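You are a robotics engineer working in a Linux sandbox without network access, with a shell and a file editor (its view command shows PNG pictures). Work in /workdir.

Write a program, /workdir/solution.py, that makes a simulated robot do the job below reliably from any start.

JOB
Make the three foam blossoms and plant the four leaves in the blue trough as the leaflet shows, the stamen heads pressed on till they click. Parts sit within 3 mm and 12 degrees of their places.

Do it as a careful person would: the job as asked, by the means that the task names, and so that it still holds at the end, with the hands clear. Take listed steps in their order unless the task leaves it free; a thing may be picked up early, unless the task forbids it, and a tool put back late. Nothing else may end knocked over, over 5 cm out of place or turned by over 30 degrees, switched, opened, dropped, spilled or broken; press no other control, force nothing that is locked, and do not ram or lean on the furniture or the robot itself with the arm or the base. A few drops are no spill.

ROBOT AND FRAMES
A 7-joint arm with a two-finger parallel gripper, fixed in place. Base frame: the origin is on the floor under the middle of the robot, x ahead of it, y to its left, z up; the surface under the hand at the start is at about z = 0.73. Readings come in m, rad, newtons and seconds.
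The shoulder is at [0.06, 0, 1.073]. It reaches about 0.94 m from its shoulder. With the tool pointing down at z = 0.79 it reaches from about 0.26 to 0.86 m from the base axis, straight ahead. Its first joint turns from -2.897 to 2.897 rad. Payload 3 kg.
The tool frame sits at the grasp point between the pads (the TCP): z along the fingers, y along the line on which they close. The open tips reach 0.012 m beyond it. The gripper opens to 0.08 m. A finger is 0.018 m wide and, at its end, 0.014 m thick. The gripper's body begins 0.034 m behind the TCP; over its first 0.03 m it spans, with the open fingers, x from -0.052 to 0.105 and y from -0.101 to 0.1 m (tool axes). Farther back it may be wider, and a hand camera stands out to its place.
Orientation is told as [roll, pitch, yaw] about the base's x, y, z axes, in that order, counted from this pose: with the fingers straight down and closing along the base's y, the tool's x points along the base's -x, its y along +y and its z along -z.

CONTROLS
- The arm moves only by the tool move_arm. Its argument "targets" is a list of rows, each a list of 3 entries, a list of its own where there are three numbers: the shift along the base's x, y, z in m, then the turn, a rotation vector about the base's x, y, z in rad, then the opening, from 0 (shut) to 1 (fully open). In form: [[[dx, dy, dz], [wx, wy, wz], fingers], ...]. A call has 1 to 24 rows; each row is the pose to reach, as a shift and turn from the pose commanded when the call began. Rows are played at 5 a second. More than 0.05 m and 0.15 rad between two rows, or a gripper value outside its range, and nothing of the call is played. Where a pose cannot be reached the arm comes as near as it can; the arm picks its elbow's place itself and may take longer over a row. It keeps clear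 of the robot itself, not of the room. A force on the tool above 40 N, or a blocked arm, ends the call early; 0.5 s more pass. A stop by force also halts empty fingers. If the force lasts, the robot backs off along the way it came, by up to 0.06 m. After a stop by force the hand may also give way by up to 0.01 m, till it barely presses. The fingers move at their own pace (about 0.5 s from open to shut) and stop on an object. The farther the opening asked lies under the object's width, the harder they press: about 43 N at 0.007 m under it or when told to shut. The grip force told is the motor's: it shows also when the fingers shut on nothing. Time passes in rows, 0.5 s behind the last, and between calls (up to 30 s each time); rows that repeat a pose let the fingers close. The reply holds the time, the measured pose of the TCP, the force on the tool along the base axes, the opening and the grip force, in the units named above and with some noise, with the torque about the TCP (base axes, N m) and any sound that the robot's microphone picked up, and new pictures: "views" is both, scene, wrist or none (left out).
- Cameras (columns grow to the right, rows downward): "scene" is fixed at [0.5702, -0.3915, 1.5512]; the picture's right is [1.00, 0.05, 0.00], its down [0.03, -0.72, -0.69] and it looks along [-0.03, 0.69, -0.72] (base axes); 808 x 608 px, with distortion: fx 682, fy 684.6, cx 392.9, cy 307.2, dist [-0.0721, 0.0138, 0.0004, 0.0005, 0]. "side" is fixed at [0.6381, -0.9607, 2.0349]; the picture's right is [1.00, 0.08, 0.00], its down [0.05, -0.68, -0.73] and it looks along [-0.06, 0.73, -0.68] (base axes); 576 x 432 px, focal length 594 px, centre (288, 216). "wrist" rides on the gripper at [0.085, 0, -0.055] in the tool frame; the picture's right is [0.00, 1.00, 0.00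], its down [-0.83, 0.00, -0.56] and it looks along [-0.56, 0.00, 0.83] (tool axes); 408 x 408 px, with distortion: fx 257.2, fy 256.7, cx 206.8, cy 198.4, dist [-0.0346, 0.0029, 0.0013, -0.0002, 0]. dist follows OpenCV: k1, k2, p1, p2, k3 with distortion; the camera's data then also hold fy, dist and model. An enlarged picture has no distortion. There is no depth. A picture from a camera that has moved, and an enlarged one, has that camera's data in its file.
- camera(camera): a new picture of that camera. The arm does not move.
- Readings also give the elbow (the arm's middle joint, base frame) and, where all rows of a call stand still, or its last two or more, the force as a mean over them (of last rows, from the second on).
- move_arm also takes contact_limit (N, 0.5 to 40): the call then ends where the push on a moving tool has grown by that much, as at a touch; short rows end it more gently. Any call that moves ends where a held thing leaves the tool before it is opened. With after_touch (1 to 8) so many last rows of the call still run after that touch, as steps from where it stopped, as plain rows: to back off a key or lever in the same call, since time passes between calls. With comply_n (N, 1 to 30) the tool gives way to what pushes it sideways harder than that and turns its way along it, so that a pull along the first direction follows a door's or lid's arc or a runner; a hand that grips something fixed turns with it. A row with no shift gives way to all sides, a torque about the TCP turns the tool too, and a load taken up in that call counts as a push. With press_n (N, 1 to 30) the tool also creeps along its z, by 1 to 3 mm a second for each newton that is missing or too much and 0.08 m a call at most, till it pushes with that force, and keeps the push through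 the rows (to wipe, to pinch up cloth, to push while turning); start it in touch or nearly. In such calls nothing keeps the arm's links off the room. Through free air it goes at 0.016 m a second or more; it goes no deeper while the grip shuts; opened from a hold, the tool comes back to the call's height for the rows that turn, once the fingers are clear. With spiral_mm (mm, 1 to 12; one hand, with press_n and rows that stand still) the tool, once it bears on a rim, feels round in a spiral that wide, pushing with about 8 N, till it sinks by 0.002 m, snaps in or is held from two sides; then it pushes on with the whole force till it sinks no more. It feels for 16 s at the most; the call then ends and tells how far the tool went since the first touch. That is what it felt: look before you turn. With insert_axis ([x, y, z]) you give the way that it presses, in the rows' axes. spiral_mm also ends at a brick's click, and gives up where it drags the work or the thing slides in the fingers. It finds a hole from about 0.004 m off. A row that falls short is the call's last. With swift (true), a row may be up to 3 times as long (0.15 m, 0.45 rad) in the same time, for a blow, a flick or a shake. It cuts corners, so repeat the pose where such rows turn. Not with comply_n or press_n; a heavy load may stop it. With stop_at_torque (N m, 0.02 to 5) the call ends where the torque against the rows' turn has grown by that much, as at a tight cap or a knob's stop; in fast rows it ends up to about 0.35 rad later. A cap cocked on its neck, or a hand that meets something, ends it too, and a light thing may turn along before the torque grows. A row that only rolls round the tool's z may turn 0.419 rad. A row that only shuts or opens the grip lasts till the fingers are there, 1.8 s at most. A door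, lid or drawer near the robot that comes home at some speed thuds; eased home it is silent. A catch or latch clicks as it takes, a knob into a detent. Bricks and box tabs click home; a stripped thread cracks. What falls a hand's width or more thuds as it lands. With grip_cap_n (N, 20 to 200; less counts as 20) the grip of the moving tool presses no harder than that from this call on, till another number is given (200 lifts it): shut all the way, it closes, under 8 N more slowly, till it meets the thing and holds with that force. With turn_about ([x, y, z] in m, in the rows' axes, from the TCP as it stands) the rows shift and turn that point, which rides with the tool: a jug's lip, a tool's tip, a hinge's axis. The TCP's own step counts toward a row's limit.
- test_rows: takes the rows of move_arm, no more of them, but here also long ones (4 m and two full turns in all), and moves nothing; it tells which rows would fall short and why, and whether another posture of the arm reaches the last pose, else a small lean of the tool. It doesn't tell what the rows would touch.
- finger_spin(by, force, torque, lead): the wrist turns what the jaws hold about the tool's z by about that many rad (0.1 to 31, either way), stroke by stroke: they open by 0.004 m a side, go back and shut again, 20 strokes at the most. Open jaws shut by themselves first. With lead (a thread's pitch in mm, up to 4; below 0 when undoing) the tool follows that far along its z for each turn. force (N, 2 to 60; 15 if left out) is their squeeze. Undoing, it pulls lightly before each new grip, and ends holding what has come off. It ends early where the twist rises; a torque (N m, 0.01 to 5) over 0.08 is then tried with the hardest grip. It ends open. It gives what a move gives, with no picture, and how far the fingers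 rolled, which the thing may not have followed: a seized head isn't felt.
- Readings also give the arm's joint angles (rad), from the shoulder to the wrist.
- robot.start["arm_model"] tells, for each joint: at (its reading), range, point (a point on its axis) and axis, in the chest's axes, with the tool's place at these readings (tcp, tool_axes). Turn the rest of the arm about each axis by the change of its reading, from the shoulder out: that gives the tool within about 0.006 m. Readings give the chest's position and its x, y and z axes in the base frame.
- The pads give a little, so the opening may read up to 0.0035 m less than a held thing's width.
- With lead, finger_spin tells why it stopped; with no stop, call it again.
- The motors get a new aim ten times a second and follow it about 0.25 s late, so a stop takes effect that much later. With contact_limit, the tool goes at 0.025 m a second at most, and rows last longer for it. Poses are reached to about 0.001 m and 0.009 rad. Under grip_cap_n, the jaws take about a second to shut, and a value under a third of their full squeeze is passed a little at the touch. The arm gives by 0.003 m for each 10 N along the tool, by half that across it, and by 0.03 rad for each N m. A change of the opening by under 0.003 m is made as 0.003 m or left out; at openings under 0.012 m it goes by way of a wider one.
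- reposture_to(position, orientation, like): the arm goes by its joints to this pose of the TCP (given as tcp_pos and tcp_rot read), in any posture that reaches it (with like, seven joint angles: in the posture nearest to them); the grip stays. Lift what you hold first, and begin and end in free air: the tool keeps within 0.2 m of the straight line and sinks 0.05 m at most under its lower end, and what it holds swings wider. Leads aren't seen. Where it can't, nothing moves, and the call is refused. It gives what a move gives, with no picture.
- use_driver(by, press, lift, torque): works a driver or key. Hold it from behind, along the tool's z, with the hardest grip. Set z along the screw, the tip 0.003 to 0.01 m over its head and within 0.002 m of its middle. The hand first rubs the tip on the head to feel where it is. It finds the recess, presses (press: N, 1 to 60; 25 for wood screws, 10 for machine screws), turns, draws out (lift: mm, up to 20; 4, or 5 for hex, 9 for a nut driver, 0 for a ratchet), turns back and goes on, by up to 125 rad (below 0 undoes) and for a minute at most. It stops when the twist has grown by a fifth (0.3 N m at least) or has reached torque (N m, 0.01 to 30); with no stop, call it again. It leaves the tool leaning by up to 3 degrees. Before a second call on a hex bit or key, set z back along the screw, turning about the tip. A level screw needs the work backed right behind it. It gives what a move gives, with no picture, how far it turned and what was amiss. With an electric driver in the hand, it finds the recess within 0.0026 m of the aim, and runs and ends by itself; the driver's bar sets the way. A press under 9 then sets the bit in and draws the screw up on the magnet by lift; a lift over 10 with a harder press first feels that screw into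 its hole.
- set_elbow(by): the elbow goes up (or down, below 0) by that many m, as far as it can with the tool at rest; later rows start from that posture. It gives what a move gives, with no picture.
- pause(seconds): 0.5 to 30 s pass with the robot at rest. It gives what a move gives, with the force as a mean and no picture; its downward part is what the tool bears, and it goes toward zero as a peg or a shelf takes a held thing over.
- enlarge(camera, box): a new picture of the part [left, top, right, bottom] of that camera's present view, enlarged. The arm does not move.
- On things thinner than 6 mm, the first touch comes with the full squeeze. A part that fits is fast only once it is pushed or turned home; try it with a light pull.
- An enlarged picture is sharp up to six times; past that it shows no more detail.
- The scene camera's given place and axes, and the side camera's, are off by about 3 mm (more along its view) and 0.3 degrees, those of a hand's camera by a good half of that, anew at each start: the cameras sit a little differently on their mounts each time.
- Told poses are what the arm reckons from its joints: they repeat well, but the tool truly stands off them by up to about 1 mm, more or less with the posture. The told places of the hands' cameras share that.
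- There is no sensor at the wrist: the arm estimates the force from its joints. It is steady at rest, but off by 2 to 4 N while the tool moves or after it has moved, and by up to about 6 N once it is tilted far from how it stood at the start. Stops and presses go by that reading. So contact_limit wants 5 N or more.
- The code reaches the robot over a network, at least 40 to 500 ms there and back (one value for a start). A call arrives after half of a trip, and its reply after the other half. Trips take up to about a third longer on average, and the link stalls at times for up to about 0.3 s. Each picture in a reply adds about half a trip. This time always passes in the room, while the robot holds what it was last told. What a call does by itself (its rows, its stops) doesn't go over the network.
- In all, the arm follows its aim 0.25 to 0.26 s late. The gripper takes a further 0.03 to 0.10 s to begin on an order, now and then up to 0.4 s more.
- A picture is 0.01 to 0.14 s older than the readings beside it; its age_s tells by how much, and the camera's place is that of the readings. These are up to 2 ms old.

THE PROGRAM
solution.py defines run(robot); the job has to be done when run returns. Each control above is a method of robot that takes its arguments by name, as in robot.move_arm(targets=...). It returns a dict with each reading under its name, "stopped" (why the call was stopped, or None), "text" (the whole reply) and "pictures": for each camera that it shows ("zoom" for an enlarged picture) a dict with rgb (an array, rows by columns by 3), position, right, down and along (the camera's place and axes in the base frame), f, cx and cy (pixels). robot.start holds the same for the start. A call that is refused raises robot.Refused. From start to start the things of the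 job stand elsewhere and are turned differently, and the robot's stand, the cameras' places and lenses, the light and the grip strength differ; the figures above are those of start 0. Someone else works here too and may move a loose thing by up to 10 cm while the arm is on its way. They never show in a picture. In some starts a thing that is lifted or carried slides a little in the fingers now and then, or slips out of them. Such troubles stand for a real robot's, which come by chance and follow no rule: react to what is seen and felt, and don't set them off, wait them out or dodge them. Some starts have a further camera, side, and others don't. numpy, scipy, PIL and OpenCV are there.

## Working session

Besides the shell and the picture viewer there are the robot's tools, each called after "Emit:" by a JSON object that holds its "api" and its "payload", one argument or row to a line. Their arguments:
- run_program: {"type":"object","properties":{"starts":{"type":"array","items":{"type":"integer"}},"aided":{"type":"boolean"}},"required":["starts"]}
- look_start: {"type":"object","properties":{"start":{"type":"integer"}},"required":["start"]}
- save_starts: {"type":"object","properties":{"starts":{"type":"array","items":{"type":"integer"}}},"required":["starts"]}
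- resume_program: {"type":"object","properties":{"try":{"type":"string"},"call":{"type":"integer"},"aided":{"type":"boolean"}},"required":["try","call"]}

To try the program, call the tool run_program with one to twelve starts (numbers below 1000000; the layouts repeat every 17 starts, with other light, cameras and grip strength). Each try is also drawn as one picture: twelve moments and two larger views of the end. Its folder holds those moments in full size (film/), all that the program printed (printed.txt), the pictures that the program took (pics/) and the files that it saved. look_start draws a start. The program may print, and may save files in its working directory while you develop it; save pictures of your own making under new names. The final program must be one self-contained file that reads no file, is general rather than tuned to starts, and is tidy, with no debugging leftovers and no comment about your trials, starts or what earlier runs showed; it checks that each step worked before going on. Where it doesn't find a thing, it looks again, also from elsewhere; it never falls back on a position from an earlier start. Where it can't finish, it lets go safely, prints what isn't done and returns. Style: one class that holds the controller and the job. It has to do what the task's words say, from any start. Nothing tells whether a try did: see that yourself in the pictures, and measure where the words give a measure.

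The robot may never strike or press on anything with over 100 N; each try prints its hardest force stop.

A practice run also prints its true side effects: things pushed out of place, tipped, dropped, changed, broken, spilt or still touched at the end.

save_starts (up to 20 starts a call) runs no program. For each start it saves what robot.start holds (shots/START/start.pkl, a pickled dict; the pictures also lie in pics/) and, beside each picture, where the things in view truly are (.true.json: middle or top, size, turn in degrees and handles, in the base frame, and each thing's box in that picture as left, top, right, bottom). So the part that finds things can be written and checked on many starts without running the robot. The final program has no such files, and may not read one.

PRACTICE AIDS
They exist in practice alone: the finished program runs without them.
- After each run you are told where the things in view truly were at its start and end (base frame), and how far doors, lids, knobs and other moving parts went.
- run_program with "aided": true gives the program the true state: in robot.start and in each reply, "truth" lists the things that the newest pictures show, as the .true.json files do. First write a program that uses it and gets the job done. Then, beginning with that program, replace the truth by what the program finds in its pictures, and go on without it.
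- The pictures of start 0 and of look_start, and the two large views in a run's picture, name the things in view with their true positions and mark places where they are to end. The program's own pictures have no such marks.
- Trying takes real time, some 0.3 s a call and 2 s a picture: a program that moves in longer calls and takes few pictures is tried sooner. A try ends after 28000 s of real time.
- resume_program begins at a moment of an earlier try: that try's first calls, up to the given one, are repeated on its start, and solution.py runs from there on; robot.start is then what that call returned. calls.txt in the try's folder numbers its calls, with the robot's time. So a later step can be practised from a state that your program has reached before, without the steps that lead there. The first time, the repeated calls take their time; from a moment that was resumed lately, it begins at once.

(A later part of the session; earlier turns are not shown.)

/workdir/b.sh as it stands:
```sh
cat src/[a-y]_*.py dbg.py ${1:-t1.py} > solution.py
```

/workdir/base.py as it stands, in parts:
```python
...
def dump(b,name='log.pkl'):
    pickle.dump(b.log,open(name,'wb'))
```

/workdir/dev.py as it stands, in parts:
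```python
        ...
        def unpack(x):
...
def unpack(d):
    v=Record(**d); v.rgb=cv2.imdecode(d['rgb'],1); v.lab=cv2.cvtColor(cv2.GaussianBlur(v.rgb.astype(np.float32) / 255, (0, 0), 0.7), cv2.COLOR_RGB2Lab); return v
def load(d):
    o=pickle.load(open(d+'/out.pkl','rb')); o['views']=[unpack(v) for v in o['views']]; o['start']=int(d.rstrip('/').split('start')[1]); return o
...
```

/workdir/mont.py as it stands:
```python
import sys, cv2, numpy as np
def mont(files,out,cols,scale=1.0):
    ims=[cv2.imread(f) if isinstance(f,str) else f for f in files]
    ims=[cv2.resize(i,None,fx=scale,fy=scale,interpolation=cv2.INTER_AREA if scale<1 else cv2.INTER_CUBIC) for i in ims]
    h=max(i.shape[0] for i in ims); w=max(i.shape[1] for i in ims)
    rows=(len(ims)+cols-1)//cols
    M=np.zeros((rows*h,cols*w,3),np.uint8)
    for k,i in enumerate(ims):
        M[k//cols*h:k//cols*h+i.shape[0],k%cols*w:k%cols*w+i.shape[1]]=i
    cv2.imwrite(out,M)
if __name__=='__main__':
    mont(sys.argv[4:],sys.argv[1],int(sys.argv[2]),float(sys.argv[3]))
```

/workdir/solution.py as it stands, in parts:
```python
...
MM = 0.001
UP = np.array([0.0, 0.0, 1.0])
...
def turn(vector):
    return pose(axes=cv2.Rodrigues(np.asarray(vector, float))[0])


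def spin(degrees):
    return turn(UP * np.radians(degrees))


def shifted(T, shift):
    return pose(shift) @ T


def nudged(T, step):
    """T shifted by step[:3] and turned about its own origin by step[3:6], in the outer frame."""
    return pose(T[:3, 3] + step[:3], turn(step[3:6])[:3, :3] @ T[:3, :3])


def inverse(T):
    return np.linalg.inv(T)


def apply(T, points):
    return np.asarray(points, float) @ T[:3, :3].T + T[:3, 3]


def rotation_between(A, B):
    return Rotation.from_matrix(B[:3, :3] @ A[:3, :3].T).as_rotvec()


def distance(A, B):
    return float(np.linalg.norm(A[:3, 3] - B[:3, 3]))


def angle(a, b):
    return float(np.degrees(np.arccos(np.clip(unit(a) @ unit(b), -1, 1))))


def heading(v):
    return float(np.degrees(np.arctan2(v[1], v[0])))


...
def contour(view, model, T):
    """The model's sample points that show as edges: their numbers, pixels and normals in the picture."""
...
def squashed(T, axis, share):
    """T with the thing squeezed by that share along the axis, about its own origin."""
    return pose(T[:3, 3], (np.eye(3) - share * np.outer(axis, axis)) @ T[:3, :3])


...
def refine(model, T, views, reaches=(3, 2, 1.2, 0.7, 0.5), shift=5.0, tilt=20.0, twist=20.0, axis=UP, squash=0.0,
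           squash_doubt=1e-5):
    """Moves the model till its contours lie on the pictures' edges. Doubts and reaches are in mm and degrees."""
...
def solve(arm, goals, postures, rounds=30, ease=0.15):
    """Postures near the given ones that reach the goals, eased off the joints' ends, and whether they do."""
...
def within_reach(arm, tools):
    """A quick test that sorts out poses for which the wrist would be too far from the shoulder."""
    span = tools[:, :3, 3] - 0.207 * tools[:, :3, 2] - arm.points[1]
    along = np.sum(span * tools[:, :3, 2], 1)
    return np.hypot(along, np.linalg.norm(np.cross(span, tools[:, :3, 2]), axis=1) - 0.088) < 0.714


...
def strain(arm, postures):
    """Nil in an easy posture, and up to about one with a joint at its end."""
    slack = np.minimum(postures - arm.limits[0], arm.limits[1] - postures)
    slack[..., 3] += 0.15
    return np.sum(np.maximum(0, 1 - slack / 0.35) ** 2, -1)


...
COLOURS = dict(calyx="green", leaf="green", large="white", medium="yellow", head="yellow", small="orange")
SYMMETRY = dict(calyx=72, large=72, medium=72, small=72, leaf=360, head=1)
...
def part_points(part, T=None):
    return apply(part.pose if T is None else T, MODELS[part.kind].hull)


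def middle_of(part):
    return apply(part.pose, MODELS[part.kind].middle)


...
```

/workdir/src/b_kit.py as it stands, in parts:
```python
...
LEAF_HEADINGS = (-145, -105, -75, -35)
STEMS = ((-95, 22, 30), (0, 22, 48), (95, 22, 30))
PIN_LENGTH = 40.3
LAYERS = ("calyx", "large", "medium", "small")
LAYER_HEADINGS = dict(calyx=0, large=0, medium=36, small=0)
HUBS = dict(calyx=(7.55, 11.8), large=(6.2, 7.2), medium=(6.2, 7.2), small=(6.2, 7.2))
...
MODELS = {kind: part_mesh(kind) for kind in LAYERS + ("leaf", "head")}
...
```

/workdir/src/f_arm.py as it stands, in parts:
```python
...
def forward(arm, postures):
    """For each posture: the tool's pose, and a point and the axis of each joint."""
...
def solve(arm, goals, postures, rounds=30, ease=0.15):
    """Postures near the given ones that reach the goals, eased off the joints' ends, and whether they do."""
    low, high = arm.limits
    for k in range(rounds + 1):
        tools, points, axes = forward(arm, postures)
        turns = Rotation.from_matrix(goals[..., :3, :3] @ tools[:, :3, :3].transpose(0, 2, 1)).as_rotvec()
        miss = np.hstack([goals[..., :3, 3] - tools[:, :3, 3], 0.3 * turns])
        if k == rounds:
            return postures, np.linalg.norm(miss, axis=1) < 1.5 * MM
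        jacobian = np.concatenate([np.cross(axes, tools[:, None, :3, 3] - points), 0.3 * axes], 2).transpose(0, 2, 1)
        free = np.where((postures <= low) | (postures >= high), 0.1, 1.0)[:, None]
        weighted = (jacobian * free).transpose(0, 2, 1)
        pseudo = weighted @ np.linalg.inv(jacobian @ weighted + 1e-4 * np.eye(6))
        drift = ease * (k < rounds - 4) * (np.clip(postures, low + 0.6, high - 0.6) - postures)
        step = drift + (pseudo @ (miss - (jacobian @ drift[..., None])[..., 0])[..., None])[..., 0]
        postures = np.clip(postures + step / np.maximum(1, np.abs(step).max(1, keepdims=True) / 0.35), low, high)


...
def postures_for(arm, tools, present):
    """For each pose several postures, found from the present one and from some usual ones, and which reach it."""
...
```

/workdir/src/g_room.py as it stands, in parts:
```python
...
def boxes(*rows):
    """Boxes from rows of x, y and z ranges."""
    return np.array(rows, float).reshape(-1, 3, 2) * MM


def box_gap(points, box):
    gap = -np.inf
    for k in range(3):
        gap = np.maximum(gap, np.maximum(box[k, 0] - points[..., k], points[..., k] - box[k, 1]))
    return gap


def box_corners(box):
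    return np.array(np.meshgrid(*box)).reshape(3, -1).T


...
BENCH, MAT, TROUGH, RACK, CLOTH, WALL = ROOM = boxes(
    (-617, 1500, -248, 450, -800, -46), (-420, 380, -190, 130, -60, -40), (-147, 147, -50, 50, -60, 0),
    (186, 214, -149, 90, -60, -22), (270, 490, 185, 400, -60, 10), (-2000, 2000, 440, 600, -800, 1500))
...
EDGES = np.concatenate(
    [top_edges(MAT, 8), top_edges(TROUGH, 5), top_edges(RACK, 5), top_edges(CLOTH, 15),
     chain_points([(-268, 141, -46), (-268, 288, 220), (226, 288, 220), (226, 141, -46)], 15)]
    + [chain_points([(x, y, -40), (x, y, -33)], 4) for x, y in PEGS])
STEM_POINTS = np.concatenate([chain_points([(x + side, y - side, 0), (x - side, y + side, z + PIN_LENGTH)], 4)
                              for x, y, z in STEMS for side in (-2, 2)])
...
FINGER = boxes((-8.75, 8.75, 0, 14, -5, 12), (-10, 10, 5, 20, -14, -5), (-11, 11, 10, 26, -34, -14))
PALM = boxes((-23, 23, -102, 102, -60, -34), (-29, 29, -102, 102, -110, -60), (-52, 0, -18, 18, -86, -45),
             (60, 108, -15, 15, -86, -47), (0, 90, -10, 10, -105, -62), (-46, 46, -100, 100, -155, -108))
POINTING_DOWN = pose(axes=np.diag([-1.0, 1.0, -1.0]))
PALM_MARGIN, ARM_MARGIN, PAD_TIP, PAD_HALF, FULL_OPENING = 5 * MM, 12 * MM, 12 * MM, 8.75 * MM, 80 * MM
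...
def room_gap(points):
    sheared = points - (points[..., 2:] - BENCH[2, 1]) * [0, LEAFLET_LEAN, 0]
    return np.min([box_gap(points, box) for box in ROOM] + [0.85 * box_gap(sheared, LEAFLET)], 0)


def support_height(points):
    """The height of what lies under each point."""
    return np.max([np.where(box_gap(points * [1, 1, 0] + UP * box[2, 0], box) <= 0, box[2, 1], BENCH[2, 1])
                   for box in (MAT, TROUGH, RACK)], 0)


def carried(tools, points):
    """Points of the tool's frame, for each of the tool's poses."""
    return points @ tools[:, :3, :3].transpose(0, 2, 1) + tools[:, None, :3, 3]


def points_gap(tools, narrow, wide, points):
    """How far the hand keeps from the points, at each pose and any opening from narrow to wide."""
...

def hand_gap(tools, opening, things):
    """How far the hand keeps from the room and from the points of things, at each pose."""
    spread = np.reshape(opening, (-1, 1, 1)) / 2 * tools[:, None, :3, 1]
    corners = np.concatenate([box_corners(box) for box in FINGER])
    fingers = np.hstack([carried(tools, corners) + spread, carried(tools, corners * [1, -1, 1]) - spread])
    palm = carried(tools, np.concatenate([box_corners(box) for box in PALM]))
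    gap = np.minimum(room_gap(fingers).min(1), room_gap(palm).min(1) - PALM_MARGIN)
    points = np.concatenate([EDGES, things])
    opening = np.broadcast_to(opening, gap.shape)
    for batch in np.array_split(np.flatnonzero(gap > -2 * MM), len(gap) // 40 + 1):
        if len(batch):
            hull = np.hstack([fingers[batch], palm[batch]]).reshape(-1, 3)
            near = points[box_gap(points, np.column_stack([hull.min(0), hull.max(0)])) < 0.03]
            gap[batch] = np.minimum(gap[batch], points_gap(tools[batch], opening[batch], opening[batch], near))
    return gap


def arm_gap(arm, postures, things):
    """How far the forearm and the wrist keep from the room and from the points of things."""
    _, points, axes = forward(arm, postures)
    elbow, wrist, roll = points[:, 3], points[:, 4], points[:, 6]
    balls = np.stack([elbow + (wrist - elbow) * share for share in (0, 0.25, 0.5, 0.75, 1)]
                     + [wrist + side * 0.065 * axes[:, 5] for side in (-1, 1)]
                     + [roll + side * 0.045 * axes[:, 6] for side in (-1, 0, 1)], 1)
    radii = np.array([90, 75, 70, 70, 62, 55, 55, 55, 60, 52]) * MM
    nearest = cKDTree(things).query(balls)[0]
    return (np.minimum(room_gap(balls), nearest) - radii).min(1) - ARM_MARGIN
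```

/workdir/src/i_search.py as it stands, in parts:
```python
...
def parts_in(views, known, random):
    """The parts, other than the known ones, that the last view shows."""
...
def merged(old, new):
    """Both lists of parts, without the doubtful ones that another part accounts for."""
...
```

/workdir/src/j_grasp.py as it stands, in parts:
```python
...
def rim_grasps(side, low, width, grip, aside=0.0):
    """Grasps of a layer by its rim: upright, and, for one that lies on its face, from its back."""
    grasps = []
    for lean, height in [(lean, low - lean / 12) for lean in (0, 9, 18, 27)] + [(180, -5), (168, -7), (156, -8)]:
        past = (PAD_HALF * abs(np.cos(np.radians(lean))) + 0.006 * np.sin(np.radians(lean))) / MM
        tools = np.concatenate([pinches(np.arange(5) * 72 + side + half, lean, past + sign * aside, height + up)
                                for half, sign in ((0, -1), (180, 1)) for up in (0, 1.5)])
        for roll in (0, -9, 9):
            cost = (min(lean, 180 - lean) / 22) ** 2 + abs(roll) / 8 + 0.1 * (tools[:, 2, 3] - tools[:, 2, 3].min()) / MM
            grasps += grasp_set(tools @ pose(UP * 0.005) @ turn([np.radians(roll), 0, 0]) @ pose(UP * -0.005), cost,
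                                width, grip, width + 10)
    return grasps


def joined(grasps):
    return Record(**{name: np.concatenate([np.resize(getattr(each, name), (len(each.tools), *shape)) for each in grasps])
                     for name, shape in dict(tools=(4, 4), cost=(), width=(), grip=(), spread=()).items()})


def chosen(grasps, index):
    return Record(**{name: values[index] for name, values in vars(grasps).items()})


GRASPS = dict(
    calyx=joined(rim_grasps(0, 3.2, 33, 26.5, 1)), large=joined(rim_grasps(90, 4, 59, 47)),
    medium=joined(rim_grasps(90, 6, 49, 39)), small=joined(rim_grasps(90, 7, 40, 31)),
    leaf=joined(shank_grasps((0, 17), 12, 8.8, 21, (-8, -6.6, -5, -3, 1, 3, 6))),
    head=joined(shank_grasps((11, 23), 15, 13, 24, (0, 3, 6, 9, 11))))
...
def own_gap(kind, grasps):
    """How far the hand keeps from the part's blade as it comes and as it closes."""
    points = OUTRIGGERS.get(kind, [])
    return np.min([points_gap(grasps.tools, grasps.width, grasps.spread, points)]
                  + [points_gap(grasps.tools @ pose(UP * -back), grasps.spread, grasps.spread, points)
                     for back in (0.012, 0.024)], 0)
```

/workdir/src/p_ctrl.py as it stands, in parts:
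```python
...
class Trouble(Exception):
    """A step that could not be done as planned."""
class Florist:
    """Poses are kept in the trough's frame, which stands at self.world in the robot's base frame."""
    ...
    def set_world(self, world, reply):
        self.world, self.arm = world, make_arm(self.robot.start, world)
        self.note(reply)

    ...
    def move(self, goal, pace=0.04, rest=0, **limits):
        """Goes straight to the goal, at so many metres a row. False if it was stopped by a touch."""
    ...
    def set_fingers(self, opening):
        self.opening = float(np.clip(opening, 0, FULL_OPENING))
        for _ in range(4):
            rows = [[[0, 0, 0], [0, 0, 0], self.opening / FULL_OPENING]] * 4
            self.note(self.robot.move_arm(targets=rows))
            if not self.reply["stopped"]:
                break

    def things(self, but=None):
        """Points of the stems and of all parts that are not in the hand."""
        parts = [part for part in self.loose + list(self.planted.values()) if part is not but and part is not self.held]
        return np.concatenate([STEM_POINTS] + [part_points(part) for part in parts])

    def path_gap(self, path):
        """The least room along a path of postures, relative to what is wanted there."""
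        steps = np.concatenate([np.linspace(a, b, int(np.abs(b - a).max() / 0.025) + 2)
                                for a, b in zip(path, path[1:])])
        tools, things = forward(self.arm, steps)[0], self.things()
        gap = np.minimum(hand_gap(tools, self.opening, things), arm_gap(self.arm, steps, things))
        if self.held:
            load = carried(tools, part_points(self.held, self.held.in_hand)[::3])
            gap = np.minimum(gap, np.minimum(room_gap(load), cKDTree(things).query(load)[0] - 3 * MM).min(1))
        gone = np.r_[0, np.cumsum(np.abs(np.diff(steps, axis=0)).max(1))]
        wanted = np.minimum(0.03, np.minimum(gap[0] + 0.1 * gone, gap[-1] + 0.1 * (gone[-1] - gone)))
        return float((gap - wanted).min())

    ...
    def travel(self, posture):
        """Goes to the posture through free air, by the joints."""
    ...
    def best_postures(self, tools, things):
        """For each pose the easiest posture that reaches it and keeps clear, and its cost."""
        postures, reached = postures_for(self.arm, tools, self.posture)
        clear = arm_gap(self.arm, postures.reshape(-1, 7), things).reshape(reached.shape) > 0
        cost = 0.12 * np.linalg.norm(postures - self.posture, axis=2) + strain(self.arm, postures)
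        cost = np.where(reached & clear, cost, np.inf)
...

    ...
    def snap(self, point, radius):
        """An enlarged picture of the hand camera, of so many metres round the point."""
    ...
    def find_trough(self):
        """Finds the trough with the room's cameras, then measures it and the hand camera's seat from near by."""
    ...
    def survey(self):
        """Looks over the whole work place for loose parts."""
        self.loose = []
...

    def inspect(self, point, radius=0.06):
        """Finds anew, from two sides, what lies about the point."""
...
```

```bash
cd /workdir && python - <<'E'
s=open('src/j_grasp.py').read()
s=s.replace("width, grip, width + 10)","width, grip, 1.05 * width + 10)")
s=s.replace("rim_grasps(0, 3.2, 33, 26.5, 1)), large=joined(rim_grasps(90, 4, 59, 47))","rim_grasps(0, 3.2, 32.6, 26.5, 1)), large=joined(rim_grasps(90, 4, 56.5, 47))")
s=s.replace("rim_grasps(90, 6, 49, 39)), small=joined(rim_grasps(90, 7, 40, 31))","rim_grasps(90, 6, 47, 39)), small=joined(rim_grasps(90, 7, 38.3, 31))")
s+='''

def lean_cost(arm, tools):
    """A first, quick rating of the tool's poses: upright is best; out of reach or in the table won't do."""
    lean = np.degrees(np.arccos(np.clip(-tools[:, 2, 2], -1, 1)))
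    ends = carried(tools, np.array([(-PAD_HALF, 0, PAD_TIP), (PAD_HALF, 0, PAD_TIP), (0.1, 0, -0.05)]))
    return np.where((lean < 90) & within_reach(arm, tools) & (room_gap(ends).min(1) > 0), (lean / 60) ** 2, np.inf)


def crowding_cost(tools, spread, fixed, loose):
    """Rates the room that the open hand has at the poses, and on its way out along the fingers."""
    cost = np.zeros(len(tools))
    for back, wanted in ((0, 0.5), (6, 2.5), (18, 4), (APPROACH / MM, 6)):
        index = np.flatnonzero(np.isfinite(cost))
        out = tools[index] @ pose(UP * -back * MM)
        gap, brush = hand_gap(out, spread[index], fixed) / MM, nearby_gap(out, spread[index], loose) / MM
        cost[index] += np.where((gap > 0.3) & (brush > -5),
                                np.maximum(0, 1 - gap / wanted) + np.maximum(0, 1 - brush / 3) ** 2, np.inf)
    return cost


# ---------------------------------------------------------------- where the parts go

APPROACH, HOVER = 35 * MM, 9 * MM
SEATS = dict(calyx=0, large=11.9, medium=18.5, small=25.3, head=32.5)
# How high over its seat a part may be let go (mm), the best first.
RELEASES = dict(leaf=(0,), calyx=(1.5, 4, 7), large=(3, 6, 9), medium=(3, 6, 9), small=(3, 6, 8), head=(3,))
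# How a part may be laid down, and what that costs. A layer let go on its edge drops on its back.
RESTS = dict(leaf=[(turn([side * np.pi / 2, 0, 0]) @ spin(side * 20), 6) for side in (-1, 1)],
             head=[(turn([0, 1.48, 0]) @ spin(roll), 6) for roll in range(0, 360, 20)],
             **dict.fromkeys(LAYERS, [(np.eye(4), 6)] + [(turn([0, tilt, 0]) @ spin(roll), 8 + 2 * tilt)
                                                         for tilt in (0.9, 1.25, 1.5) for roll in range(0, 72, 18)]))


def make_slots():
    """The places of all parts, in the leaflet's order. The inner leaves go first: the outer holes serve as stands."""
    slots = [Record(kind="leaf", name=f"leaf {k + 1}", mouth=0.0,
                    pose=pose(np.r_[HOLES[k], 0] * MM) @ spin(LEAF_HEADINGS[k])) for k in (1, 2, 0, 3)]
    return slots + [Record(kind=kind, name=f"{NAMES[kind]} of blossom {k + 1}", mouth=(z + PIN_LENGTH) * MM,
                           pose=pose(np.array([x, y, z + SEATS[kind]]) * MM) @ spin(LAYER_HEADINGS.get(kind, 0)))
                    for kind in SEATS for k, (x, y, z) in enumerate(STEMS)]


def make_target(T, cost, role, mouth):
    """A pose in which to let a part go, with how far over it the part's lowest end comes to the mouth."""
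    return Record(pose=T, cost=cost, role=role, rise=max(0.0, mouth - T[2, 3]))


def home_targets(slot):
    mouth = slot.mouth + (LEAF_PIN if slot.kind == "leaf" else 0)
    return [make_target(shifted(slot.pose, UP * height * MM) @ spin(yaw), 0.4 * k, "home", mouth)
            for k, height in enumerate(RELEASES[slot.kind]) for yaw in range(0, 360, max(20, SYMMETRY[slot.kind]))]


def stand_targets():
    """A leaf stuck part way into a hole, to be taken again from above."""
    return [make_target(pose(np.array([x, y, height]) * MM) @ spin(yaw), 2 + 0.05 * height ** 2, "stand", LEAF_PIN)
            for x, y in HOLES for height in (0.5, 4, 5.6, 7.2, 8.6) for yaw in range(0, 360, 20)]


def rest_targets(kind, spots):
    targets = []
    for rest, cost in RESTS[kind]:
        points = apply(rest, MODELS[kind].hull)
        resting = shifted(rest, 1.2 * MM * UP - np.r_[points[:, :2].mean(0), points[:, 2].min()])
        targets += [make_target(pose(spot) @ spin(yaw) @ resting, cost + 0.3 * k, "rest", -1)
                    for k, spot in enumerate(spots) for yaw in range(0, 360, 45)]
    return targets
'''
open('src/j_grasp.py','w').write(s)

s=open('src/b_kit.py').read()
s=s.replace('''PIN_LENGTH = 40.3
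''','''PIN_LENGTH, LEAF_PIN = 40.3, 16 * MM
''').replace('''LAYER_HEADINGS =''','''NAMES = dict(leaf="leaf", calyx="calyx", large="large petal layer", medium="medium petal layer",
             small="small petal layer", head="stamen head")
LAYER_HEADINGS =''')
open('src/b_kit.py','w').write(s)

s=open('src/g_room.py').read()
a=s.index('def hand_gap'); b=s.index('def arm_gap')
s=s[:a]+'''def nearby_gap(tools, opening, points):
    """As points_gap, for many poses and points: those far from the hand are left out."""
    gap, opening = np.ones(len(tools)), np.broadcast_to(opening, len(tools))
    for first in range(0, len(tools), 30):
        batch = slice(first, first + 30)
        hull = carried(tools[batch], HAND_CORNERS).reshape(-1, 3)
        near = points[box_gap(points, np.column_stack([hull.min(0), hull.max(0)])) < 0.03]
        gap[batch] = points_gap(tools[batch], opening[batch], opening[batch], near)
    return gap


def hand_gap(tools, opening, things):
    """How far the hand keeps from the room and from the points of things, at each pose."""
    opening = np.broadcast_to(opening, len(tools))
    spread = opening[:, None, None] / 2 * tools[:, None, :3, 1]
    corners = np.concatenate([box_corners(box) for box in FINGER])
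    fingers = np.hstack([carried(tools, corners) + spread, carried(tools, corners * [1, -1, 1]) - spread])
    palm = carried(tools, np.concatenate([box_corners(box) for box in PALM]))
    gap = np.minimum(room_gap(fingers).min(1), room_gap(palm).min(1) - PALM_MARGIN)
    free = gap > -2 * MM
    gap[free] = np.minimum(gap[free], nearby_gap(tools[free], opening[free], np.concatenate([EDGES, things])))
    return gap


'''+s[b:]
s=s.replace('''POINTING_DOWN =''','''HAND_CORNERS = np.concatenate([box_corners(box) for box in (*PALM, boxes((-9, 9, -54, 54, 0, 12))[0])])
POINTING_DOWN =''')
open('src/g_room.py','w').write(s)

s=open('src/p_ctrl.py').read()
a=s.index('    def things('); b=s.index('    def path_gap')
s=s[:a]+'''    def fixed_points(self):
        return np.concatenate([STEM_POINTS] + [part_points(part) for part in self.planted.values()])

    def loose_points(self, but=None):
        return np.concatenate([np.zeros((0, 3))] + [part_points(part) for part in self.loose if part is not but])

    def things(self):
        """Points of the stems and of all parts that are not in the hand."""
        return np.concatenate([self.fixed_points(), self.loose_points()])

'''+s[b:]
open('src/p_ctrl.py','w').write(s)
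E
cat > src/q_job.py <<'E'

    # ------------------------------------------------------------ planning

    def free_spots(self, near):
        """A few clear places on the mat, in easy reach."""
        spots = np.array([(x, y, MAT[2, 1]) for x in np.arange(-0.37, 0.34, 0.02) for y in np.arange(-0.14, 0.09, 0.02)])
        spots = spots[support_height(spots) == MAT[2, 1]]
        room = cKDTree(np.concatenate([EDGES, self.things()])[:, :2]).query(spots[:, :2])[0]
        reach = np.linalg.norm((spots - self.arm.points[0])[:, :2], axis=1)
        cost = np.maximum(0, 0.06 - room) * 100 + np.abs(reach - 0.58) * 8 + np.linalg.norm(spots - near, axis=1)
        best = []
        for _ in range(3):
            best.append(spots[cost.argmin()])
            cost += np.linalg.norm(spots - best[-1], axis=1) < 0.07
        return best

    def targets(self, slot, part):
        """The poses in which the part might be let go: in its place, or where it can be taken better."""
        others = cKDTree(np.concatenate([self.fixed_points(), self.loose_points(part)]))
        aside = rest_targets(part.kind, self.free_spots(middle_of(part))) + stand_targets() * (part.kind == "leaf")
        return home_targets(slot) + [target for target in aside
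                                     if others.query(part_points(part, target.pose))[0].min() > 0.008]

    def reach_costs(self, tools, away):
        """Postures for the poses, and their costs; the hand must also get from there to the poses away."""
        postures, cost = self.best_postures(tools, self.things())
        for each in away:
            after, reached = solve(self.arm, each, postures, 10)
            cost += np.where(reached & (np.abs(after - postures).max(1) < 0.6), strain(self.arm, after) / 2, np.inf)
        return postures, cost

    def best_placing(self, part, grasps, targets):
        """The cheapest pair of a grasp and a target, with the arm's posture there."""
        tools = (np.array([target.pose for target in targets])[:, None] @ grasps.tools).reshape(-1, 4, 4)
        cost = np.add.outer([target.cost for target in targets], grasps.cost).ravel() + lean_cost(self.arm, tools)
        order, best = np.argsort(cost)[:np.isfinite(cost).sum()], Record(cost=np.inf)
        fixed, loose, count = self.fixed_points(), self.loose_points(part), len(grasps.cost)
        for batch in np.array_split(order, len(order) // 150 + 1):
            if not len(batch) or cost[batch[0]] > best.cost - 0.8:
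                break
            cost[batch] += crowding_cost(tools[batch], grasps.spread[batch % count], fixed, loose)
            batch = batch[np.argsort(cost[batch])[:min(50, np.sum(cost[batch] < best.cost))]]
            if len(batch):
                postures, effort = self.reach_costs(tools[batch], [shifted(tools[batch], UP * 0.04),
                                                                   tools[batch] @ pose(UP * -APPROACH)])
                k = np.argmin(cost[batch] + effort)
                if cost[batch[k]] + effort[k] < best.cost:
                    best = Record(cost=cost[batch[k]] + effort[k], grasp=chosen(grasps, batch[k] % count),
                                  target=targets[batch[k] // count], posture=postures[k])
        if best.cost == np.inf:
            raise Trouble(f"no way to set the {NAMES[part.kind]} down")
        return best

    def plan(self, part, slot):
        """The grasp that takes the part farthest towards its place, with the posture for it."""
        lift = UP * np.clip(-room_gap(apply(part.pose, MODELS[part.kind].vertices)).min(), -MM, MM)
        T, grasps = shifted(part.pose, lift), GRASPS[part.kind]
        for rate in (lambda: lean_cost(self.arm, T @ grasps.tools),
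                     lambda: np.select([(gap := own_gap(part.kind, grasps)) > MM, gap > 0], [0, 1 - gap / MM], np.inf),
                     lambda: crowding_cost(T @ grasps.tools, grasps.spread, self.fixed_points(), self.loose_points(part))):
            grasps = Record(**{**vars(grasps), "cost": grasps.cost + rate()})
            grasps = chosen(grasps, np.isfinite(grasps.cost))
            if not len(grasps.cost):
                raise Trouble(f"no way to take the {NAMES[part.kind]}")
        tools = part.pose @ grasps.tools
        grasps.posture, effort = self.reach_costs(tools, [tools @ pose(UP * -APPROACH), shifted(tools, UP * 0.05)])
        grasps.cost = grasps.cost + effort
        return self.best_placing(part, chosen(grasps, np.isfinite(effort)), self.targets(slot, part))

    # ------------------------------------------------------------ handling

    def go(self, goal, posture):
        """Goes through free air to the pose, in a posture like the given one."""
        self.travel(solve(self.arm, goal, posture[None], 12)[0][0])
        if not self.move(goal, rest=1):
            raise Trouble("the hand met something")

    def holding(self):
        return self.reply["finger_force"] > 0.8

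    def take(self, part, grasp):
        model = MODELS[part.kind]
        self.set_fingers(grasp.spread)
        self.go(part.pose @ grasp.tools @ pose(UP * -APPROACH), grasp.posture)
        view = self.snap(middle_of(part), 0.045)
        fit = refine(model, part.pose, [view], (1.5, 1, 0.7, 0.5), shift=0.4, tilt=0.5, twist=0.5)
        if fit.fit < 0.5:
            raise Trouble(f"the {NAMES[part.kind]} is not where it was")
        part.pose = fit.pose
        if not self.move(part.pose @ grasp.tools, 0.005, 1, contact_limit=12):
            if distance(self.tool, part.pose @ grasp.tools) > 2 * MM:
                raise Trouble("the fingers met something")
        self.set_fingers(grasp.grip)
        self.loose = [other for other in self.loose if other is not part]
        self.held, part.grasp, part.squash = part, grasp, 1 - grasp.grip / grasp.width
        part.in_hand = inverse(self.tool) @ part.pose
        self.move(shifted(self.tool, UP * 0.02), 0.005)
        self.move(shifted(self.tool, UP * 0.03), 0.015, 1)
        self.study_held()

    def study_held(self):
        """Measures how the part sits in the fingers; gives how far it has shifted there."""
        part = self.held
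        model, before = MODELS[part.kind], part.in_hand
        part.pose = self.tool @ before
        if not self.holding():
            raise Trouble(f"the {NAMES[part.kind]} is not in the fingers")
        view = self.snap(middle_of(part), 0.022 if part.kind == "head" else 0.04)
        axis, best = view.tool[:3, 1], Record(fit=-1)
        for drop, tip in [(drop, tip) for tip in (0, -0.2, 0.2, -0.45, 0.45) for drop in (0, 0.003, 0.006)]:
            guess = nudged(view.tool @ before, np.r_[-UP * drop, axis * tip])
            fit = refine(model, guess, [view], shift=1.2, tilt=6, twist=6, axis=axis, squash=part.squash, squash_doubt=0.03)
            best = fit if fit.fit > best.fit + 0.03 else best
            if best.fit > 0.8:
                break
        self.view, self.fit = view, best
        if best.fit < 0.5:
            raise Trouble(f"the {NAMES[part.kind]} can't be made out in the fingers")
        part.pose, part.in_hand = best.pose, inverse(view.tool) @ best.pose
        return distance(before, part.in_hand) + 0.012 * np.linalg.norm(rotation_between(before, part.in_hand))

    def hover(self, slot):
        """Brings the held part over the best target that its seat in the fingers allows."""
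        part = self.held
        for _ in range(4):
            grasp = Record(tools=inverse(part.in_hand)[None], cost=np.zeros(1), spread=part.grasp.spread[None])
            placing = self.best_placing(part, grasp, self.targets(slot, part))
            over = shifted(placing.target.pose, UP * (placing.target.rise + HOVER))
            self.go(over @ inverse(part.in_hand), placing.posture)
            if self.study_held() < 2 * MM:
                break
        self.move(over @ inverse(part.in_hand), 0.005, 1)
        return placing.target

    def let_go(self):
        part = self.held
        self.set_fingers(part.grasp.spread)
        self.held, part.pose = None, self.tool @ part.in_hand
        self.move(self.tool @ pose(UP * -APPROACH), 0.008)
        return part
E
cat > dbg.py <<'E'


import pickle,sys,time,traceback
np.set_printoptions(precision=4,suppress=True,linewidth=170)
_log=open('log.txt','w'); _t0=time.time(); _n=[0]
def log(*a): print(*a,file=_log,flush=True)
def desc(T): return 'xyz%s yaw%.1f tilt%.1f'%(np.round(T[:3,3]/MM,1),heading(T[:3,0]),angle(T[:3,2],UP))
def pack(v):
    d=dict(vars(v)); d.pop('lab'); d['rgb']=cv2.imencode('.png',v.rgb)[1]; return d
def show(view,items,text=''):
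    im=view.rgb[...,::-1].copy()
    for k,(m,T) in enumerate(items):
        for u in contour(view,m,T)[1]: cv2.circle(im,tuple(np.round(u*8).astype(int).tolist()),4,[(0,0,255),(255,0,255),(255,128,0)][k%3],-1,cv2.LINE_AA,3)
    _n[0]+=1; cv2.putText(im,'%d %s'%(_n[0],text),(2,16),0,.6,(255,255,255),2); cv2.imwrite('d%03d.jpg'%_n[0],im); return 'd%03d'%_n[0]
def state(f):
    r=f.reply; return 't%.0f tcp%s lean%.0f w%.1f g%.1f F%s %s %s'%(r['time_s'],np.round(f.tool[:3,3]/MM,1),angle(f.tool[:3,2],-UP),r['grip_width']/MM,r['finger_force'],np.round(f.world[:3,:3].T@r['wrist_force'],1),r['stopped'] or '',r.get('sound') or '')
def wrap(name,after):
    old=getattr(Florist,name)
    def new(self,*a,**k):
        t=time.time()
        try: r=old(self,*a,**k)
        except Trouble as e:
            log('  !',name,e,'|',state(self)); raise
        after(self,r,time.time()-t,*a,**k); return r
    setattr(Florist,name,new)
wrap('plan',lambda f,r,t,part,slot: log('plan %.1fs'%t,slot.name,desc(part.pose),'->',r.target.role,desc(r.target.pose),'cost %.2f'%r.cost,'G',np.round(r.grasp.tools[:3,3]/MM,1),'theta %.0f lean %.0f'%(angle(r.grasp.tools[:3,2],-UP),angle((part.pose@r.grasp.tools)[:3,2],-UP))))
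def _held(f,r,t):
    p=f.held; ax=f.view.tool[:3,1]; log('  held moved %.1f fit %.2f sq %.2f'%(r/MM,f.fit.fit,f.fit.squash),np.round(p.in_hand[:3,3]/MM,1),desc(p.pose),show(f.view,[(MODELS[p.kind],squashed(p.pose,ax,f.fit.squash)),(MODELS['trough'],np.eye(4))],'held'),state(f))
wrap('study_held',_held)
wrap('inspect',lambda f,r,t,point,*a: log('inspect %.1fs'%t,np.round(point/MM),[(p.kind,np.round(middle_of(p)/MM),p.sure) for p in f.loose if np.linalg.norm(middle_of(p)-point)<.06],show(f.views[-1],[(MODELS[p.kind],p.pose) for p in f.loose if p.sure],'inspect')))
E
cat > t1.py <<'E'
def run(robot):
    f=Florist(robot); f.find_trough(); f.survey(); slots=make_slots()
    heads=sorted([p for p in f.loose if p.kind=='head'],key=lambda p:np.linalg.norm(middle_of(p)-f.arm.points[0]))
    f.inspect(middle_of(heads[0])); p=min([p for p in f.loose if p.kind=='head'],key=lambda p:np.linalg.norm(middle_of(p)-middle_of(heads[0])))
    slot=slots[-1]; pl=f.plan(p,slot); g=pl.grasp
    f.set_fingers(g.spread); f.go(p.pose@g.tools@pose(UP*-APPROACH),g.posture); f.move(p.pose@g.tools,.005,1,contact_limit=12); log(state(f))
    for w in (17,16,15,14,13,12,11,10):
        f.set_fingers(.022); f.set_fingers(w*MM); v=f.snap(middle_of(p),.022); log(w,state(f),show(v,[(MODELS['head'],p.pose)],str(w)))
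        if f.reply['finger_force']>15: break
    log(f.reply['text']); log(list(f.reply))
    pickle.dump(dict(world=f.world,mount=f.mount,loose=[vars(q) for q in f.loose],head=p.pose,grasp=vars(g)),open('out.pkl','wb'))
E
sh b.sh; python -c "
import sys; sys.argv=['x']
exec(open('solution.py').read())"; rm -f log.txt
```

```text
(no output)
```

Emit:
{"api": "run_program", "payload": {
  "starts": [0]
}}

```text
start 0: the program crashed; ended at 87 s after 49 calls; force stops 0; side effects: none; picture: runs/020_start0/film.png
truly, at the start (base frame, m): calyx middle [0.358, 0.471, 0.742], turned -120.0 degrees; large petal layer middle [0.419, 0.75, 0.742], turned -120.0 degrees; medium petal layer middle [0.287, 0.539, 0.743], turned 120.0 degrees; small petal layer middle [0.478, 0.445, 0.744], turned -141.0 degrees; calyx middle [0.43, 0.472, 0.742], turned 124.0 degrees; large petal layer middle [0.295, 0.694, 0.742], turned 26.0 degrees; medium petal layer middle [0.392, 0.619, 0.743], turned -11.0 degrees; small petal layer middle [0.52, 0.397, 0.744], turned 140.0 degrees; calyx middle [0.583, 0.597, 0.742], turned 15.0 degrees; large petal layer middle [0.332, 0.806, 0.736], turned -136.0 degrees; medium petal layer middle [0.459, 0.667, 0.743], turned -138.0 degrees; small petal layer middle [0.585, 0.33, 0.744], turned 55.0 degrees; leaf pick middle [0.596, 0.127, 0.744], turned -65.0 degrees; leaf pick middle [0.783, 0.033, 0.745], turned 45.0 degrees; leaf pick middle [0.636, 0.105, 0.749], turned -119.0 degrees; leaf pick middle [0.838, 0.341, 0.751], turned 64.0 degrees
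truly, at the end (base frame, m): calyx middle [0.358, 0.471, 0.742], turned -120.0 degrees; large petal layer middle [0.419, 0.75, 0.742], turned -120.0 degrees; medium petal layer middle [0.287, 0.539, 0.743], turned 120.0 degrees; small petal layer middle [0.478, 0.445, 0.744], turned -141.0 degrees; calyx middle [0.43, 0.472, 0.742], turned 124.0 degrees; large petal layer middle [0.295, 0.694, 0.742], turned 26.0 degrees; medium petal layer middle [0.392, 0.619, 0.743], turned -11.0 degrees; small petal layer middle [0.52, 0.397, 0.744], turned 140.0 degrees; calyx middle [0.583, 0.597, 0.742], turned 15.0 degrees; large petal layer middle [0.332, 0.806, 0.736], turned -136.0 degrees; medium petal layer middle [0.459, 0.667, 0.743], turned -138.0 degrees; small petal layer middle [0.585, 0.33, 0.744], turned 55.0 degrees; leaf pick middle [0.596, 0.127, 0.744], turned -65.0 degrees; leaf pick middle [0.783, 0.033, 0.745], turned 45.0 degrees; leaf pick middle [0.636, 0.105, 0.749], turned -119.0 degrees; leaf pick middle [0.838, 0.341, 0.751], turned 64.0 degrees
Traceback (most recent call last):
  File "solution.py", line 1400, in run
    slot=slots[-1]; pl=f.plan(p,slot); g=pl.grasp
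                       ~~~~~~^^^^^^^^
  File "solution.py", line 1386, in new
    try: r=old(self,*a,**k)
           ~~~^^^^^^^^^^^^^
  File "solution.py", line 1289, in plan
    raise Trouble(f"no way to take the {NAMES[part.kind]}")
<run_path>.Trouble: no way to take the stamen head
```

```bash
cd /workdir && cat > off.py <<'E'
from dev import *
class Fake:
    def __init__(s,start): s.start=pickle.load(open(f'/workdir/shots/{start%17}/start.pkl','rb'))
def florist(start):
    w,L=pickle.load(open('/workdir/layouts.pkl','rb'))[start]
    f=Florist(Fake(start)); f.set_world(w,f.robot.start); f.loose=[Record(**q) for q in L]; return f
def desc(T): return 'xyz%s yaw%.0f tilt%.0f'%(np.round(T[:3,3]/MM),heading(T[:3,0]),angle(T[:3,2],UP))
def one(start):
    f=florist(start); out=[]; slots=make_slots()
    for p in f.loose:
        if p.kind not in KINDS: continue
        slot=[s for s in slots if s.kind==p.kind][0]; t=time.time()
        try:
            r=f.plan(p,slot); G=r.grasp.tools
            if r.cost>LIM.get(p.kind,3) or time.time()-t>8: out.append('%d %s %s -> %s z%.1f cost %.1f theta %.0f lean %.0f w%.0f %.0fs'%(start,p.kind,desc(p.pose),r.target.role,r.target.pose[2,3]/MM,r.cost,angle(G[:3,2],-UP),angle((p.pose@G)[:3,2],-UP),r.grasp.width/MM,time.time()-t))
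        except Trouble as e: out.append('%d %s %s !! %s'%(start,p.kind,desc(p.pose),e))
    return out
if __name__=='__main__':
    import multiprocessing as mp
    KINDS=sys.argv[1].split(','); LIM=dict.fromkeys(KINDS,float(sys.argv[2]))
    for r in mp.Pool(2).imap(one,list(map(int,sys.argv[3:])) or range(17)):
        if r: print('\n'.join(r),flush=True)
E
cat > mk.py <<'E'
from dev import *
import multiprocessing as mp
def one(s):
    cv2.setNumThreads(1); rng=np.random.default_rng(0); L=[]
    if glob.glob('runs/019_start%d'%s):
        o=load('runs/019_start%d'%s); L=[Record(**q) for q in o['sets'][-1]['loose'] if q['sure']]
        for st in o['sets']:
            if not any(np.linalg.norm(middle_of(p)-st['point'])<.02 for p in L): L=merged(L,parts_in([unpack(v) for v in st['views']],[],rng))
    else:
        o=load(glob.glob('runs/018_start%d'%s)[0])
        for v in o['views']: L=merged(L,parts_in([v],[p for p in L if p.sure],rng))
    L=[vars(p) for p in L if p.sure]; print(s,[sum(p['kind']==k for p in L) for k in COLOURS]); return o['world'],L
pickle.dump(mp.Pool(2).map(one,range(17),1),open('layouts.pkl','wb'))
E
export OMP_NUM_THREADS=1 OPENBLAS_NUM_THREADS=1; python mk.py | tr '\n' ' '; time python off.py head 3.5
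```

```text
Traceback (most recent call last):
  File "/workdir/mk.py", line 1, in <module>
    from dev import *
  File "/workdir/dev.py", line 3, in <module>
    for _f in sorted(glob.glob('/workdir/src/[a-y]_*.py')): exec(compile(open(_f).read(),_f,'exec'))
                                                                 ~~~~~~~^^^^^^^^^^^^^^^^^^^^^^^^^^^
  File "/workdir/src/q_job.py", line 4
    def free_spots(self, near):
IndentationError: unexpected indent
Traceback (most recent call last):
  File "/workdir/off.py", line 1, in <module>
    from dev import *
  File "/workdir/dev.py", line 3, in <module>
    for _f in sorted(glob.glob('/workdir/src/[a-y]_*.py')): exec(compile(open(_f).read(),_f,'exec'))
                                                                 ~~~~~~~^^^^^^^^^^^^^^^^^^^^^^^^^^^
  File "/workdir/src/q_job.py", line 4
    def free_spots(self, near):
IndentationError: unexpected indent

real	0m0.587s
user	0m0.534s
sys	0m0.053s
```

```bash
cd /workdir && python - <<'E'
s=open('dev.py').read()
s=s.replace("for _f in sorted(glob.glob('/workdir/src/[a-y]_*.py')): exec(compile(open(_f).read(),_f,'exec'))","open('/tmp/all.py','w').write(_src:=''.join(open(_f).read() for _f in sorted(glob.glob('/workdir/src/[a-y]_*.py')))); exec(compile(_src,'/tmp/all.py','exec'))")
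open('dev.py','w').write(s)
E
export OMP_NUM_THREADS=1 OPENBLAS_NUM_THREADS=1; python mk.py | tr '\n' ' '; time python off.py head 3.5
```

```text
0 [3, 4, 3, 3, 3, 3] 3 [3, 4, 3, 3, 3, 3] 6 [3, 4, 3, 2, 3, 3] 8 [3, 4, 3, 3, 3, 3] 9 [3, 4, 3, 3, 2, 3] 10 [3, 4, 3, 3, 3, 3] 11 [3, 4, 3, 3, 3, 3] 12 [3, 4, 2, 3, 3, 3] 14 [3, 4, 3, 3, 3, 3] 15 [3, 4, 3, 2, 3, 3] 1 [3, 4, 3, 3, 3, 3] 2 [3, 3, 3, 3, 3, 3] 4 [3, 4, 3, 3, 3, 3] 5 [3, 4, 3, 3, 3, 3] 7 [3, 2, 3, 3, 3, 3] 13 [3, 3, 3, 3, 3, 3] 16 [3, 4, 2, 2, 3, 3] 0 head xyz[290. -14. -33.] yaw-23 tilt88 !! no way to set the stamen head down
0 head xyz[226. -68. -34.] yaw7 tilt85 !! no way to take the stamen head
0 head xyz[381.  17. -39.] yaw69 tilt88 !! no way to take the stamen head
1 head xyz[272. -58. -35.] yaw-33 tilt84 !! no way to set the stamen head down
1 head xyz[260. -65. -35.] yaw-75 tilt85 !! no way to set the stamen head down
1 head xyz[438.  51. -41.] yaw-40 tilt88 !! no way to set the stamen head down
2 head xyz[308. -58. -35.] yaw65 tilt79 !! no way to set the stamen head down
2 head xyz[406. -14. -41.] yaw-20 tilt83 !! no way to set the stamen head down
2 head xyz[413. -64. -40.] yaw-1 tilt83 !! no way to set the stamen head down
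3 head xyz[ 272. -139.  -35.] yaw-23 tilt77 !! no way to set the stamen head down
3 head xyz[420. -62. -35.] yaw129 tilt96 !! no way to set the stamen head down
3 head xyz[405.  66. -35.] yaw-17 tilt89 !! no way to set the stamen head down
4 head xyz[248.  40. -35.] yaw-33 tilt84 !! no way to set the stamen head down
4 head xyz[374.  -5. -32.] yaw53 tilt107 !! no way to set the stamen head down
4 head xyz[ 402. -114.  -41.] yaw12 tilt66 !! no way to set the stamen head down
5 head xyz[342.  -4. -34.] yaw23 tilt84 !! no way to set the stamen head down
5 head xyz[240. -10. -35.] yaw-47 tilt76 !! no way to take the stamen head
5 head xyz[357. -91. -35.] yaw-20 tilt71 !! no way to set the stamen head down
6 head xyz[298.  52. -23.] yaw-39 tilt100 !! no way to set the stamen head down
6 head xyz[296.  -1. -35.] yaw-14 tilt72 !! no way to set the stamen head down
6 head xyz[395. -25. -38.] yaw-63 tilt88 !! no way to set the stamen head down
7 head xyz[ 388. -110.  -40.] yaw-21 tilt81 !! no way to set the stamen head down
7 head xyz[395.  22. -41.] yaw6 tilt79 !! no way to set the stamen head down
7 head xyz[ 291. -140.  -35.] yaw-21 tilt55 !! no way to set the stamen head down
8 head xyz[280. -40. -34.] yaw-17 tilt85 !! no way to set the stamen head down
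8 head xyz[304.  24. -33.] yaw84 tilt88 !! no way to set the stamen head down
8 head xyz[409. -23. -40.] yaw-36 tilt80 !! no way to set the stamen head down
9 head xyz[ 288. -135.  -34.] yaw19 tilt82 !! no way to set the stamen head down
9 head xyz[419.  34. -40.] yaw-12 tilt82 !! no way to set the stamen head down
10 head xyz[224. -42. -34.] yaw-28 tilt86 !! no way to take the stamen head
10 head xyz[ 290. -144.  -34.] yaw-11 tilt84 !! no way to set the stamen head down
10 head xyz[392.  -2. -40.] yaw49 tilt66 !! no way to take the stamen head
11 head xyz[294.  29. -33.] yaw1 tilt85 !! no way to set the stamen head down
11 head xyz[ 357. -111.  -33.] yaw-37 tilt86 !! no way to set the stamen head down
11 head xyz[340.  44. -33.] yaw-45 tilt84 !! no way to set the stamen head down
12 head xyz[376.  35. -34.] yaw33 tilt83 !! no way to set the stamen head down
12 head xyz[362. -56. -28.] yaw57 tilt95 !! no way to set the stamen head down
12 head xyz[343. -15. -34.] yaw132 tilt86 !! no way to set the stamen head down
13 head xyz[251. -10. -35.] yaw-52 tilt76 !! no way to set the stamen head down
13 head xyz[272.  -5. -35.] yaw59 tilt59 !! no way to set the stamen head down
13 head xyz[ 418. -123.  -41.] yaw48 tilt80 !! no way to set the stamen head down
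14 head xyz[272.  49. -34.] yaw47 tilt81 !! no way to set the stamen head down
14 head xyz[364. -48. -34.] yaw-31 tilt85 !! no way to set the stamen head down
14 head xyz[412. -77. -40.] yaw31 tilt85 !! no way to set the stamen head down
15 head xyz[ 279. -146.  -35.] yaw-3 tilt58 !! no way to set the stamen head down
15 head xyz[377.  25. -33.] yaw152 tilt105 !! no way to take the stamen head
15 head xyz[372. -74. -35.] yaw-32 tilt71 !! no way to set the stamen head down
16 head xyz[308. -13. -29.] yaw22 tilt97 !! no way to set the stamen head down
16 head xyz[400. -58. -40.] yaw54 tilt89 !! no way to set the stamen head down
16 head xyz[310.  53. -25.] yaw98 tilt109 !! no way to set the stamen head down
real	0m14.296s
user	0m27.199s
sys	0m0.226s
```

```bash
cd /workdir && cat > /tmp/d.py <<'E'
import sys; sys.path.insert(0,'/workdir')
from off import *
f=florist(0); part=[p for p in f.loose if p.kind=='head'][0]; g=GRASPS['head']; T=part.pose; print(desc(T),room_gap(apply(part.pose, MODELS[part.kind].vertices)).min())
c=lean_cost(f.arm,T@g.tools); print(np.isfinite(c).sum()); g=chosen(g,np.isfinite(c))
c=crowding_cost(T@g.tools,g.spread,f.fixed_points(),f.loose_points(part)); print(np.isfinite(c).sum(), np.sort(hand_gap(T@g.tools,g.spread,f.fixed_points()))[-10:]/MM); g=chosen(g,np.isfinite(c))
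tools=T@g.tools; print([round(angle(t[:3,2],-UP)) for t in tools]);p,r=postures_for(f.arm,tools,f.posture); print(r.sum(1)); print(f.best_postures(tools,f.things())[1]); print(f.reach_costs(tools,[shifted(tools,UP*.05)])[1])
E
python /tmp/d.py
```

```text
xyz[290. -14. -33.] yaw-23 tilt88 4.6868106410344335e-05
2146
67 [3.855  3.855  3.9268 3.9268 3.9649 3.9767 3.9767 4.0461 4.0983 4.0983]
[0, 0, 0, 0, 0, 0, 11, 11, 11, 11, 11, 11, 11, 11, 11, 11, 22, 22, 22, 22, 22, 22, 22, 22, 22, 33, 33, 33, 33, 33, 33, 33, 33, 33, 44, 44, 44, 44, 44, 44, 44, 44, 0, 0, 0, 0, 0, 0, 11, 11, 11, 11, 11, 11, 11, 11, 11, 11, 22, 22, 22, 22, 22, 22, 22, 22, 22]
[3 3 3 3 3 3 3 3 3 3 3 3 3 3 3 3 3 3 3 3 3 3 3 3 3 3 3 3 3 3 3 3 3 3 7 7 7 7 7 7 7 6 6 6 6 6 6 6 6 6 6 6 6 6 6 6 6 6 6 6 6 6 6 6 6 6 6]
[inf inf inf inf inf inf inf inf inf inf inf inf inf inf inf inf inf inf inf inf inf inf inf inf inf inf inf inf inf inf inf inf inf inf inf inf inf inf inf inf inf inf
 inf inf inf inf inf inf inf inf inf inf inf inf inf inf inf inf inf inf inf inf inf inf inf inf inf]
[inf inf inf inf inf inf inf inf inf inf inf inf inf inf inf inf inf inf inf inf inf inf inf inf inf inf inf inf inf inf inf inf inf inf inf inf inf inf inf inf inf inf
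 inf inf inf inf inf inf inf inf inf inf inf inf inf inf inf inf inf inf inf inf inf inf inf inf inf]
```

```bash
cd /workdir && cat >> /tmp/d.py <<'E'
q=p[0][r[0]]; print(q, arm_gap(f.arm,q,f.things()), f.posture, strain(f.arm,q)); print(forward(f.arm,q[:1])[1]); print(f.best_postures(tools[:1],f.things()))
E
python /tmp/d.py | tail -14; grep -n "def chosen\|chosen =\|def best_postures\|def strain" /tmp/all.py
```

```text
 inf inf inf inf inf inf inf inf inf inf inf inf inf inf inf inf inf inf inf inf inf inf inf inf inf]
[inf inf inf inf inf inf inf inf inf inf inf inf inf inf inf inf inf inf inf inf inf inf inf inf inf inf inf inf inf inf inf inf inf inf inf inf inf inf inf inf inf inf
 inf inf inf inf inf inf inf inf inf inf inf inf inf inf inf inf inf inf inf inf inf inf inf inf inf]
[[ 0.1107  1.3185  0.3895  0.8153 -0.4274  1.0631 -3.0683]
 [ 0.21    1.2871  0.1739  0.8267 -0.1878  1.0347 -3.1421]
 [ 0.3855  1.2884 -0.187   0.8259  0.2152  1.0368 -3.2741]] [-0.0067 -0.0067 -0.0067] [ 1.051 -0.201  0.007  2.358  0.002  0.984  1.058] [0.0163 0.0091 0.0203]
[[[-0.0767 -0.701   0.2965]
  [-0.0767 -0.701   0.2965]
  [ 0.1143 -0.4619  0.3755]
  [ 0.1017 -0.4275  0.3015]
  [ 0.2632 -0.0898  0.1825]
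  [ 0.2632 -0.0898  0.1825]
  [ 0.2936 -0.0066  0.076 ]]]
(array([[ 0.7902,  1.6679, -1.4151,  0.8304,  1.5521,  1.3728,  2.0169]]), array([inf]))
474:def strain(arm, postures):
764:    chosen = []
928:def chosen(grasps, index):
1134:    def best_postures(self, tools, things):
```

```bash
cd /workdir && python - <<'E'
s=open('src/g_room.py').read()
s=s.replace('''    _, points, axes = forward(arm, postures)
    elbow, wrist, roll = points[:, 3], points[:, 4], points[:, 6]
''','''    tools, points, axes = forward(arm, postures)
    elbow, wrist = points[:, 3], points[:, 4]
''').replace("[roll + side * 0.045 * axes[:, 6] for side in (-1, 0, 1)]","[tools[:, :3, 3] - back * tools[:, :3, 2] for back in (0.252, 0.207, 0.162)]")
open('src/g_room.py','w').write(s)
E
export OMP_NUM_THREADS=1 OPENBLAS_NUM_THREADS=1; time python off.py head 3.5
```

```text
0 head xyz[290. -14. -33.] yaw-23 tilt88 -> home z65.5 cost 3.6 theta 88 lean 0 w15 1s
0 head xyz[226. -68. -34.] yaw7 tilt85 !! no way to take the stamen head
0 head xyz[381.  17. -39.] yaw69 tilt88 !! no way to take the stamen head
4 head xyz[374.  -5. -32.] yaw53 tilt107 -> rest z-32.8 cost 7.5 theta 110 lean 3 w15 0s
5 head xyz[240. -10. -35.] yaw-47 tilt76 !! no way to take the stamen head
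6 head xyz[395. -25. -38.] yaw-63 tilt88 -> rest z-32.8 cost 7.2 theta 110 lean 22 w15 0s
7 head xyz[395.  22. -41.] yaw6 tilt79 -> rest z-33.1 cost 8.0 theta 110 lean 31 w15 0s
10 head xyz[224. -42. -34.] yaw-28 tilt86 !! no way to take the stamen head
10 head xyz[392.  -2. -40.] yaw49 tilt66 !! no way to take the stamen head
14 head xyz[272.  49. -34.] yaw47 tilt81 -> home z65.5 cost 4.6 theta 88 lean 7 w15 1s
15 head xyz[377.  25. -33.] yaw152 tilt105 !! no way to take the stamen head
16 head xyz[310.  53. -25.] yaw98 tilt109 -> home z65.5 cost 6.4 theta 88 lean 22 w15 1s
real	0m20.857s
user	0m37.251s
sys	0m0.858s
```

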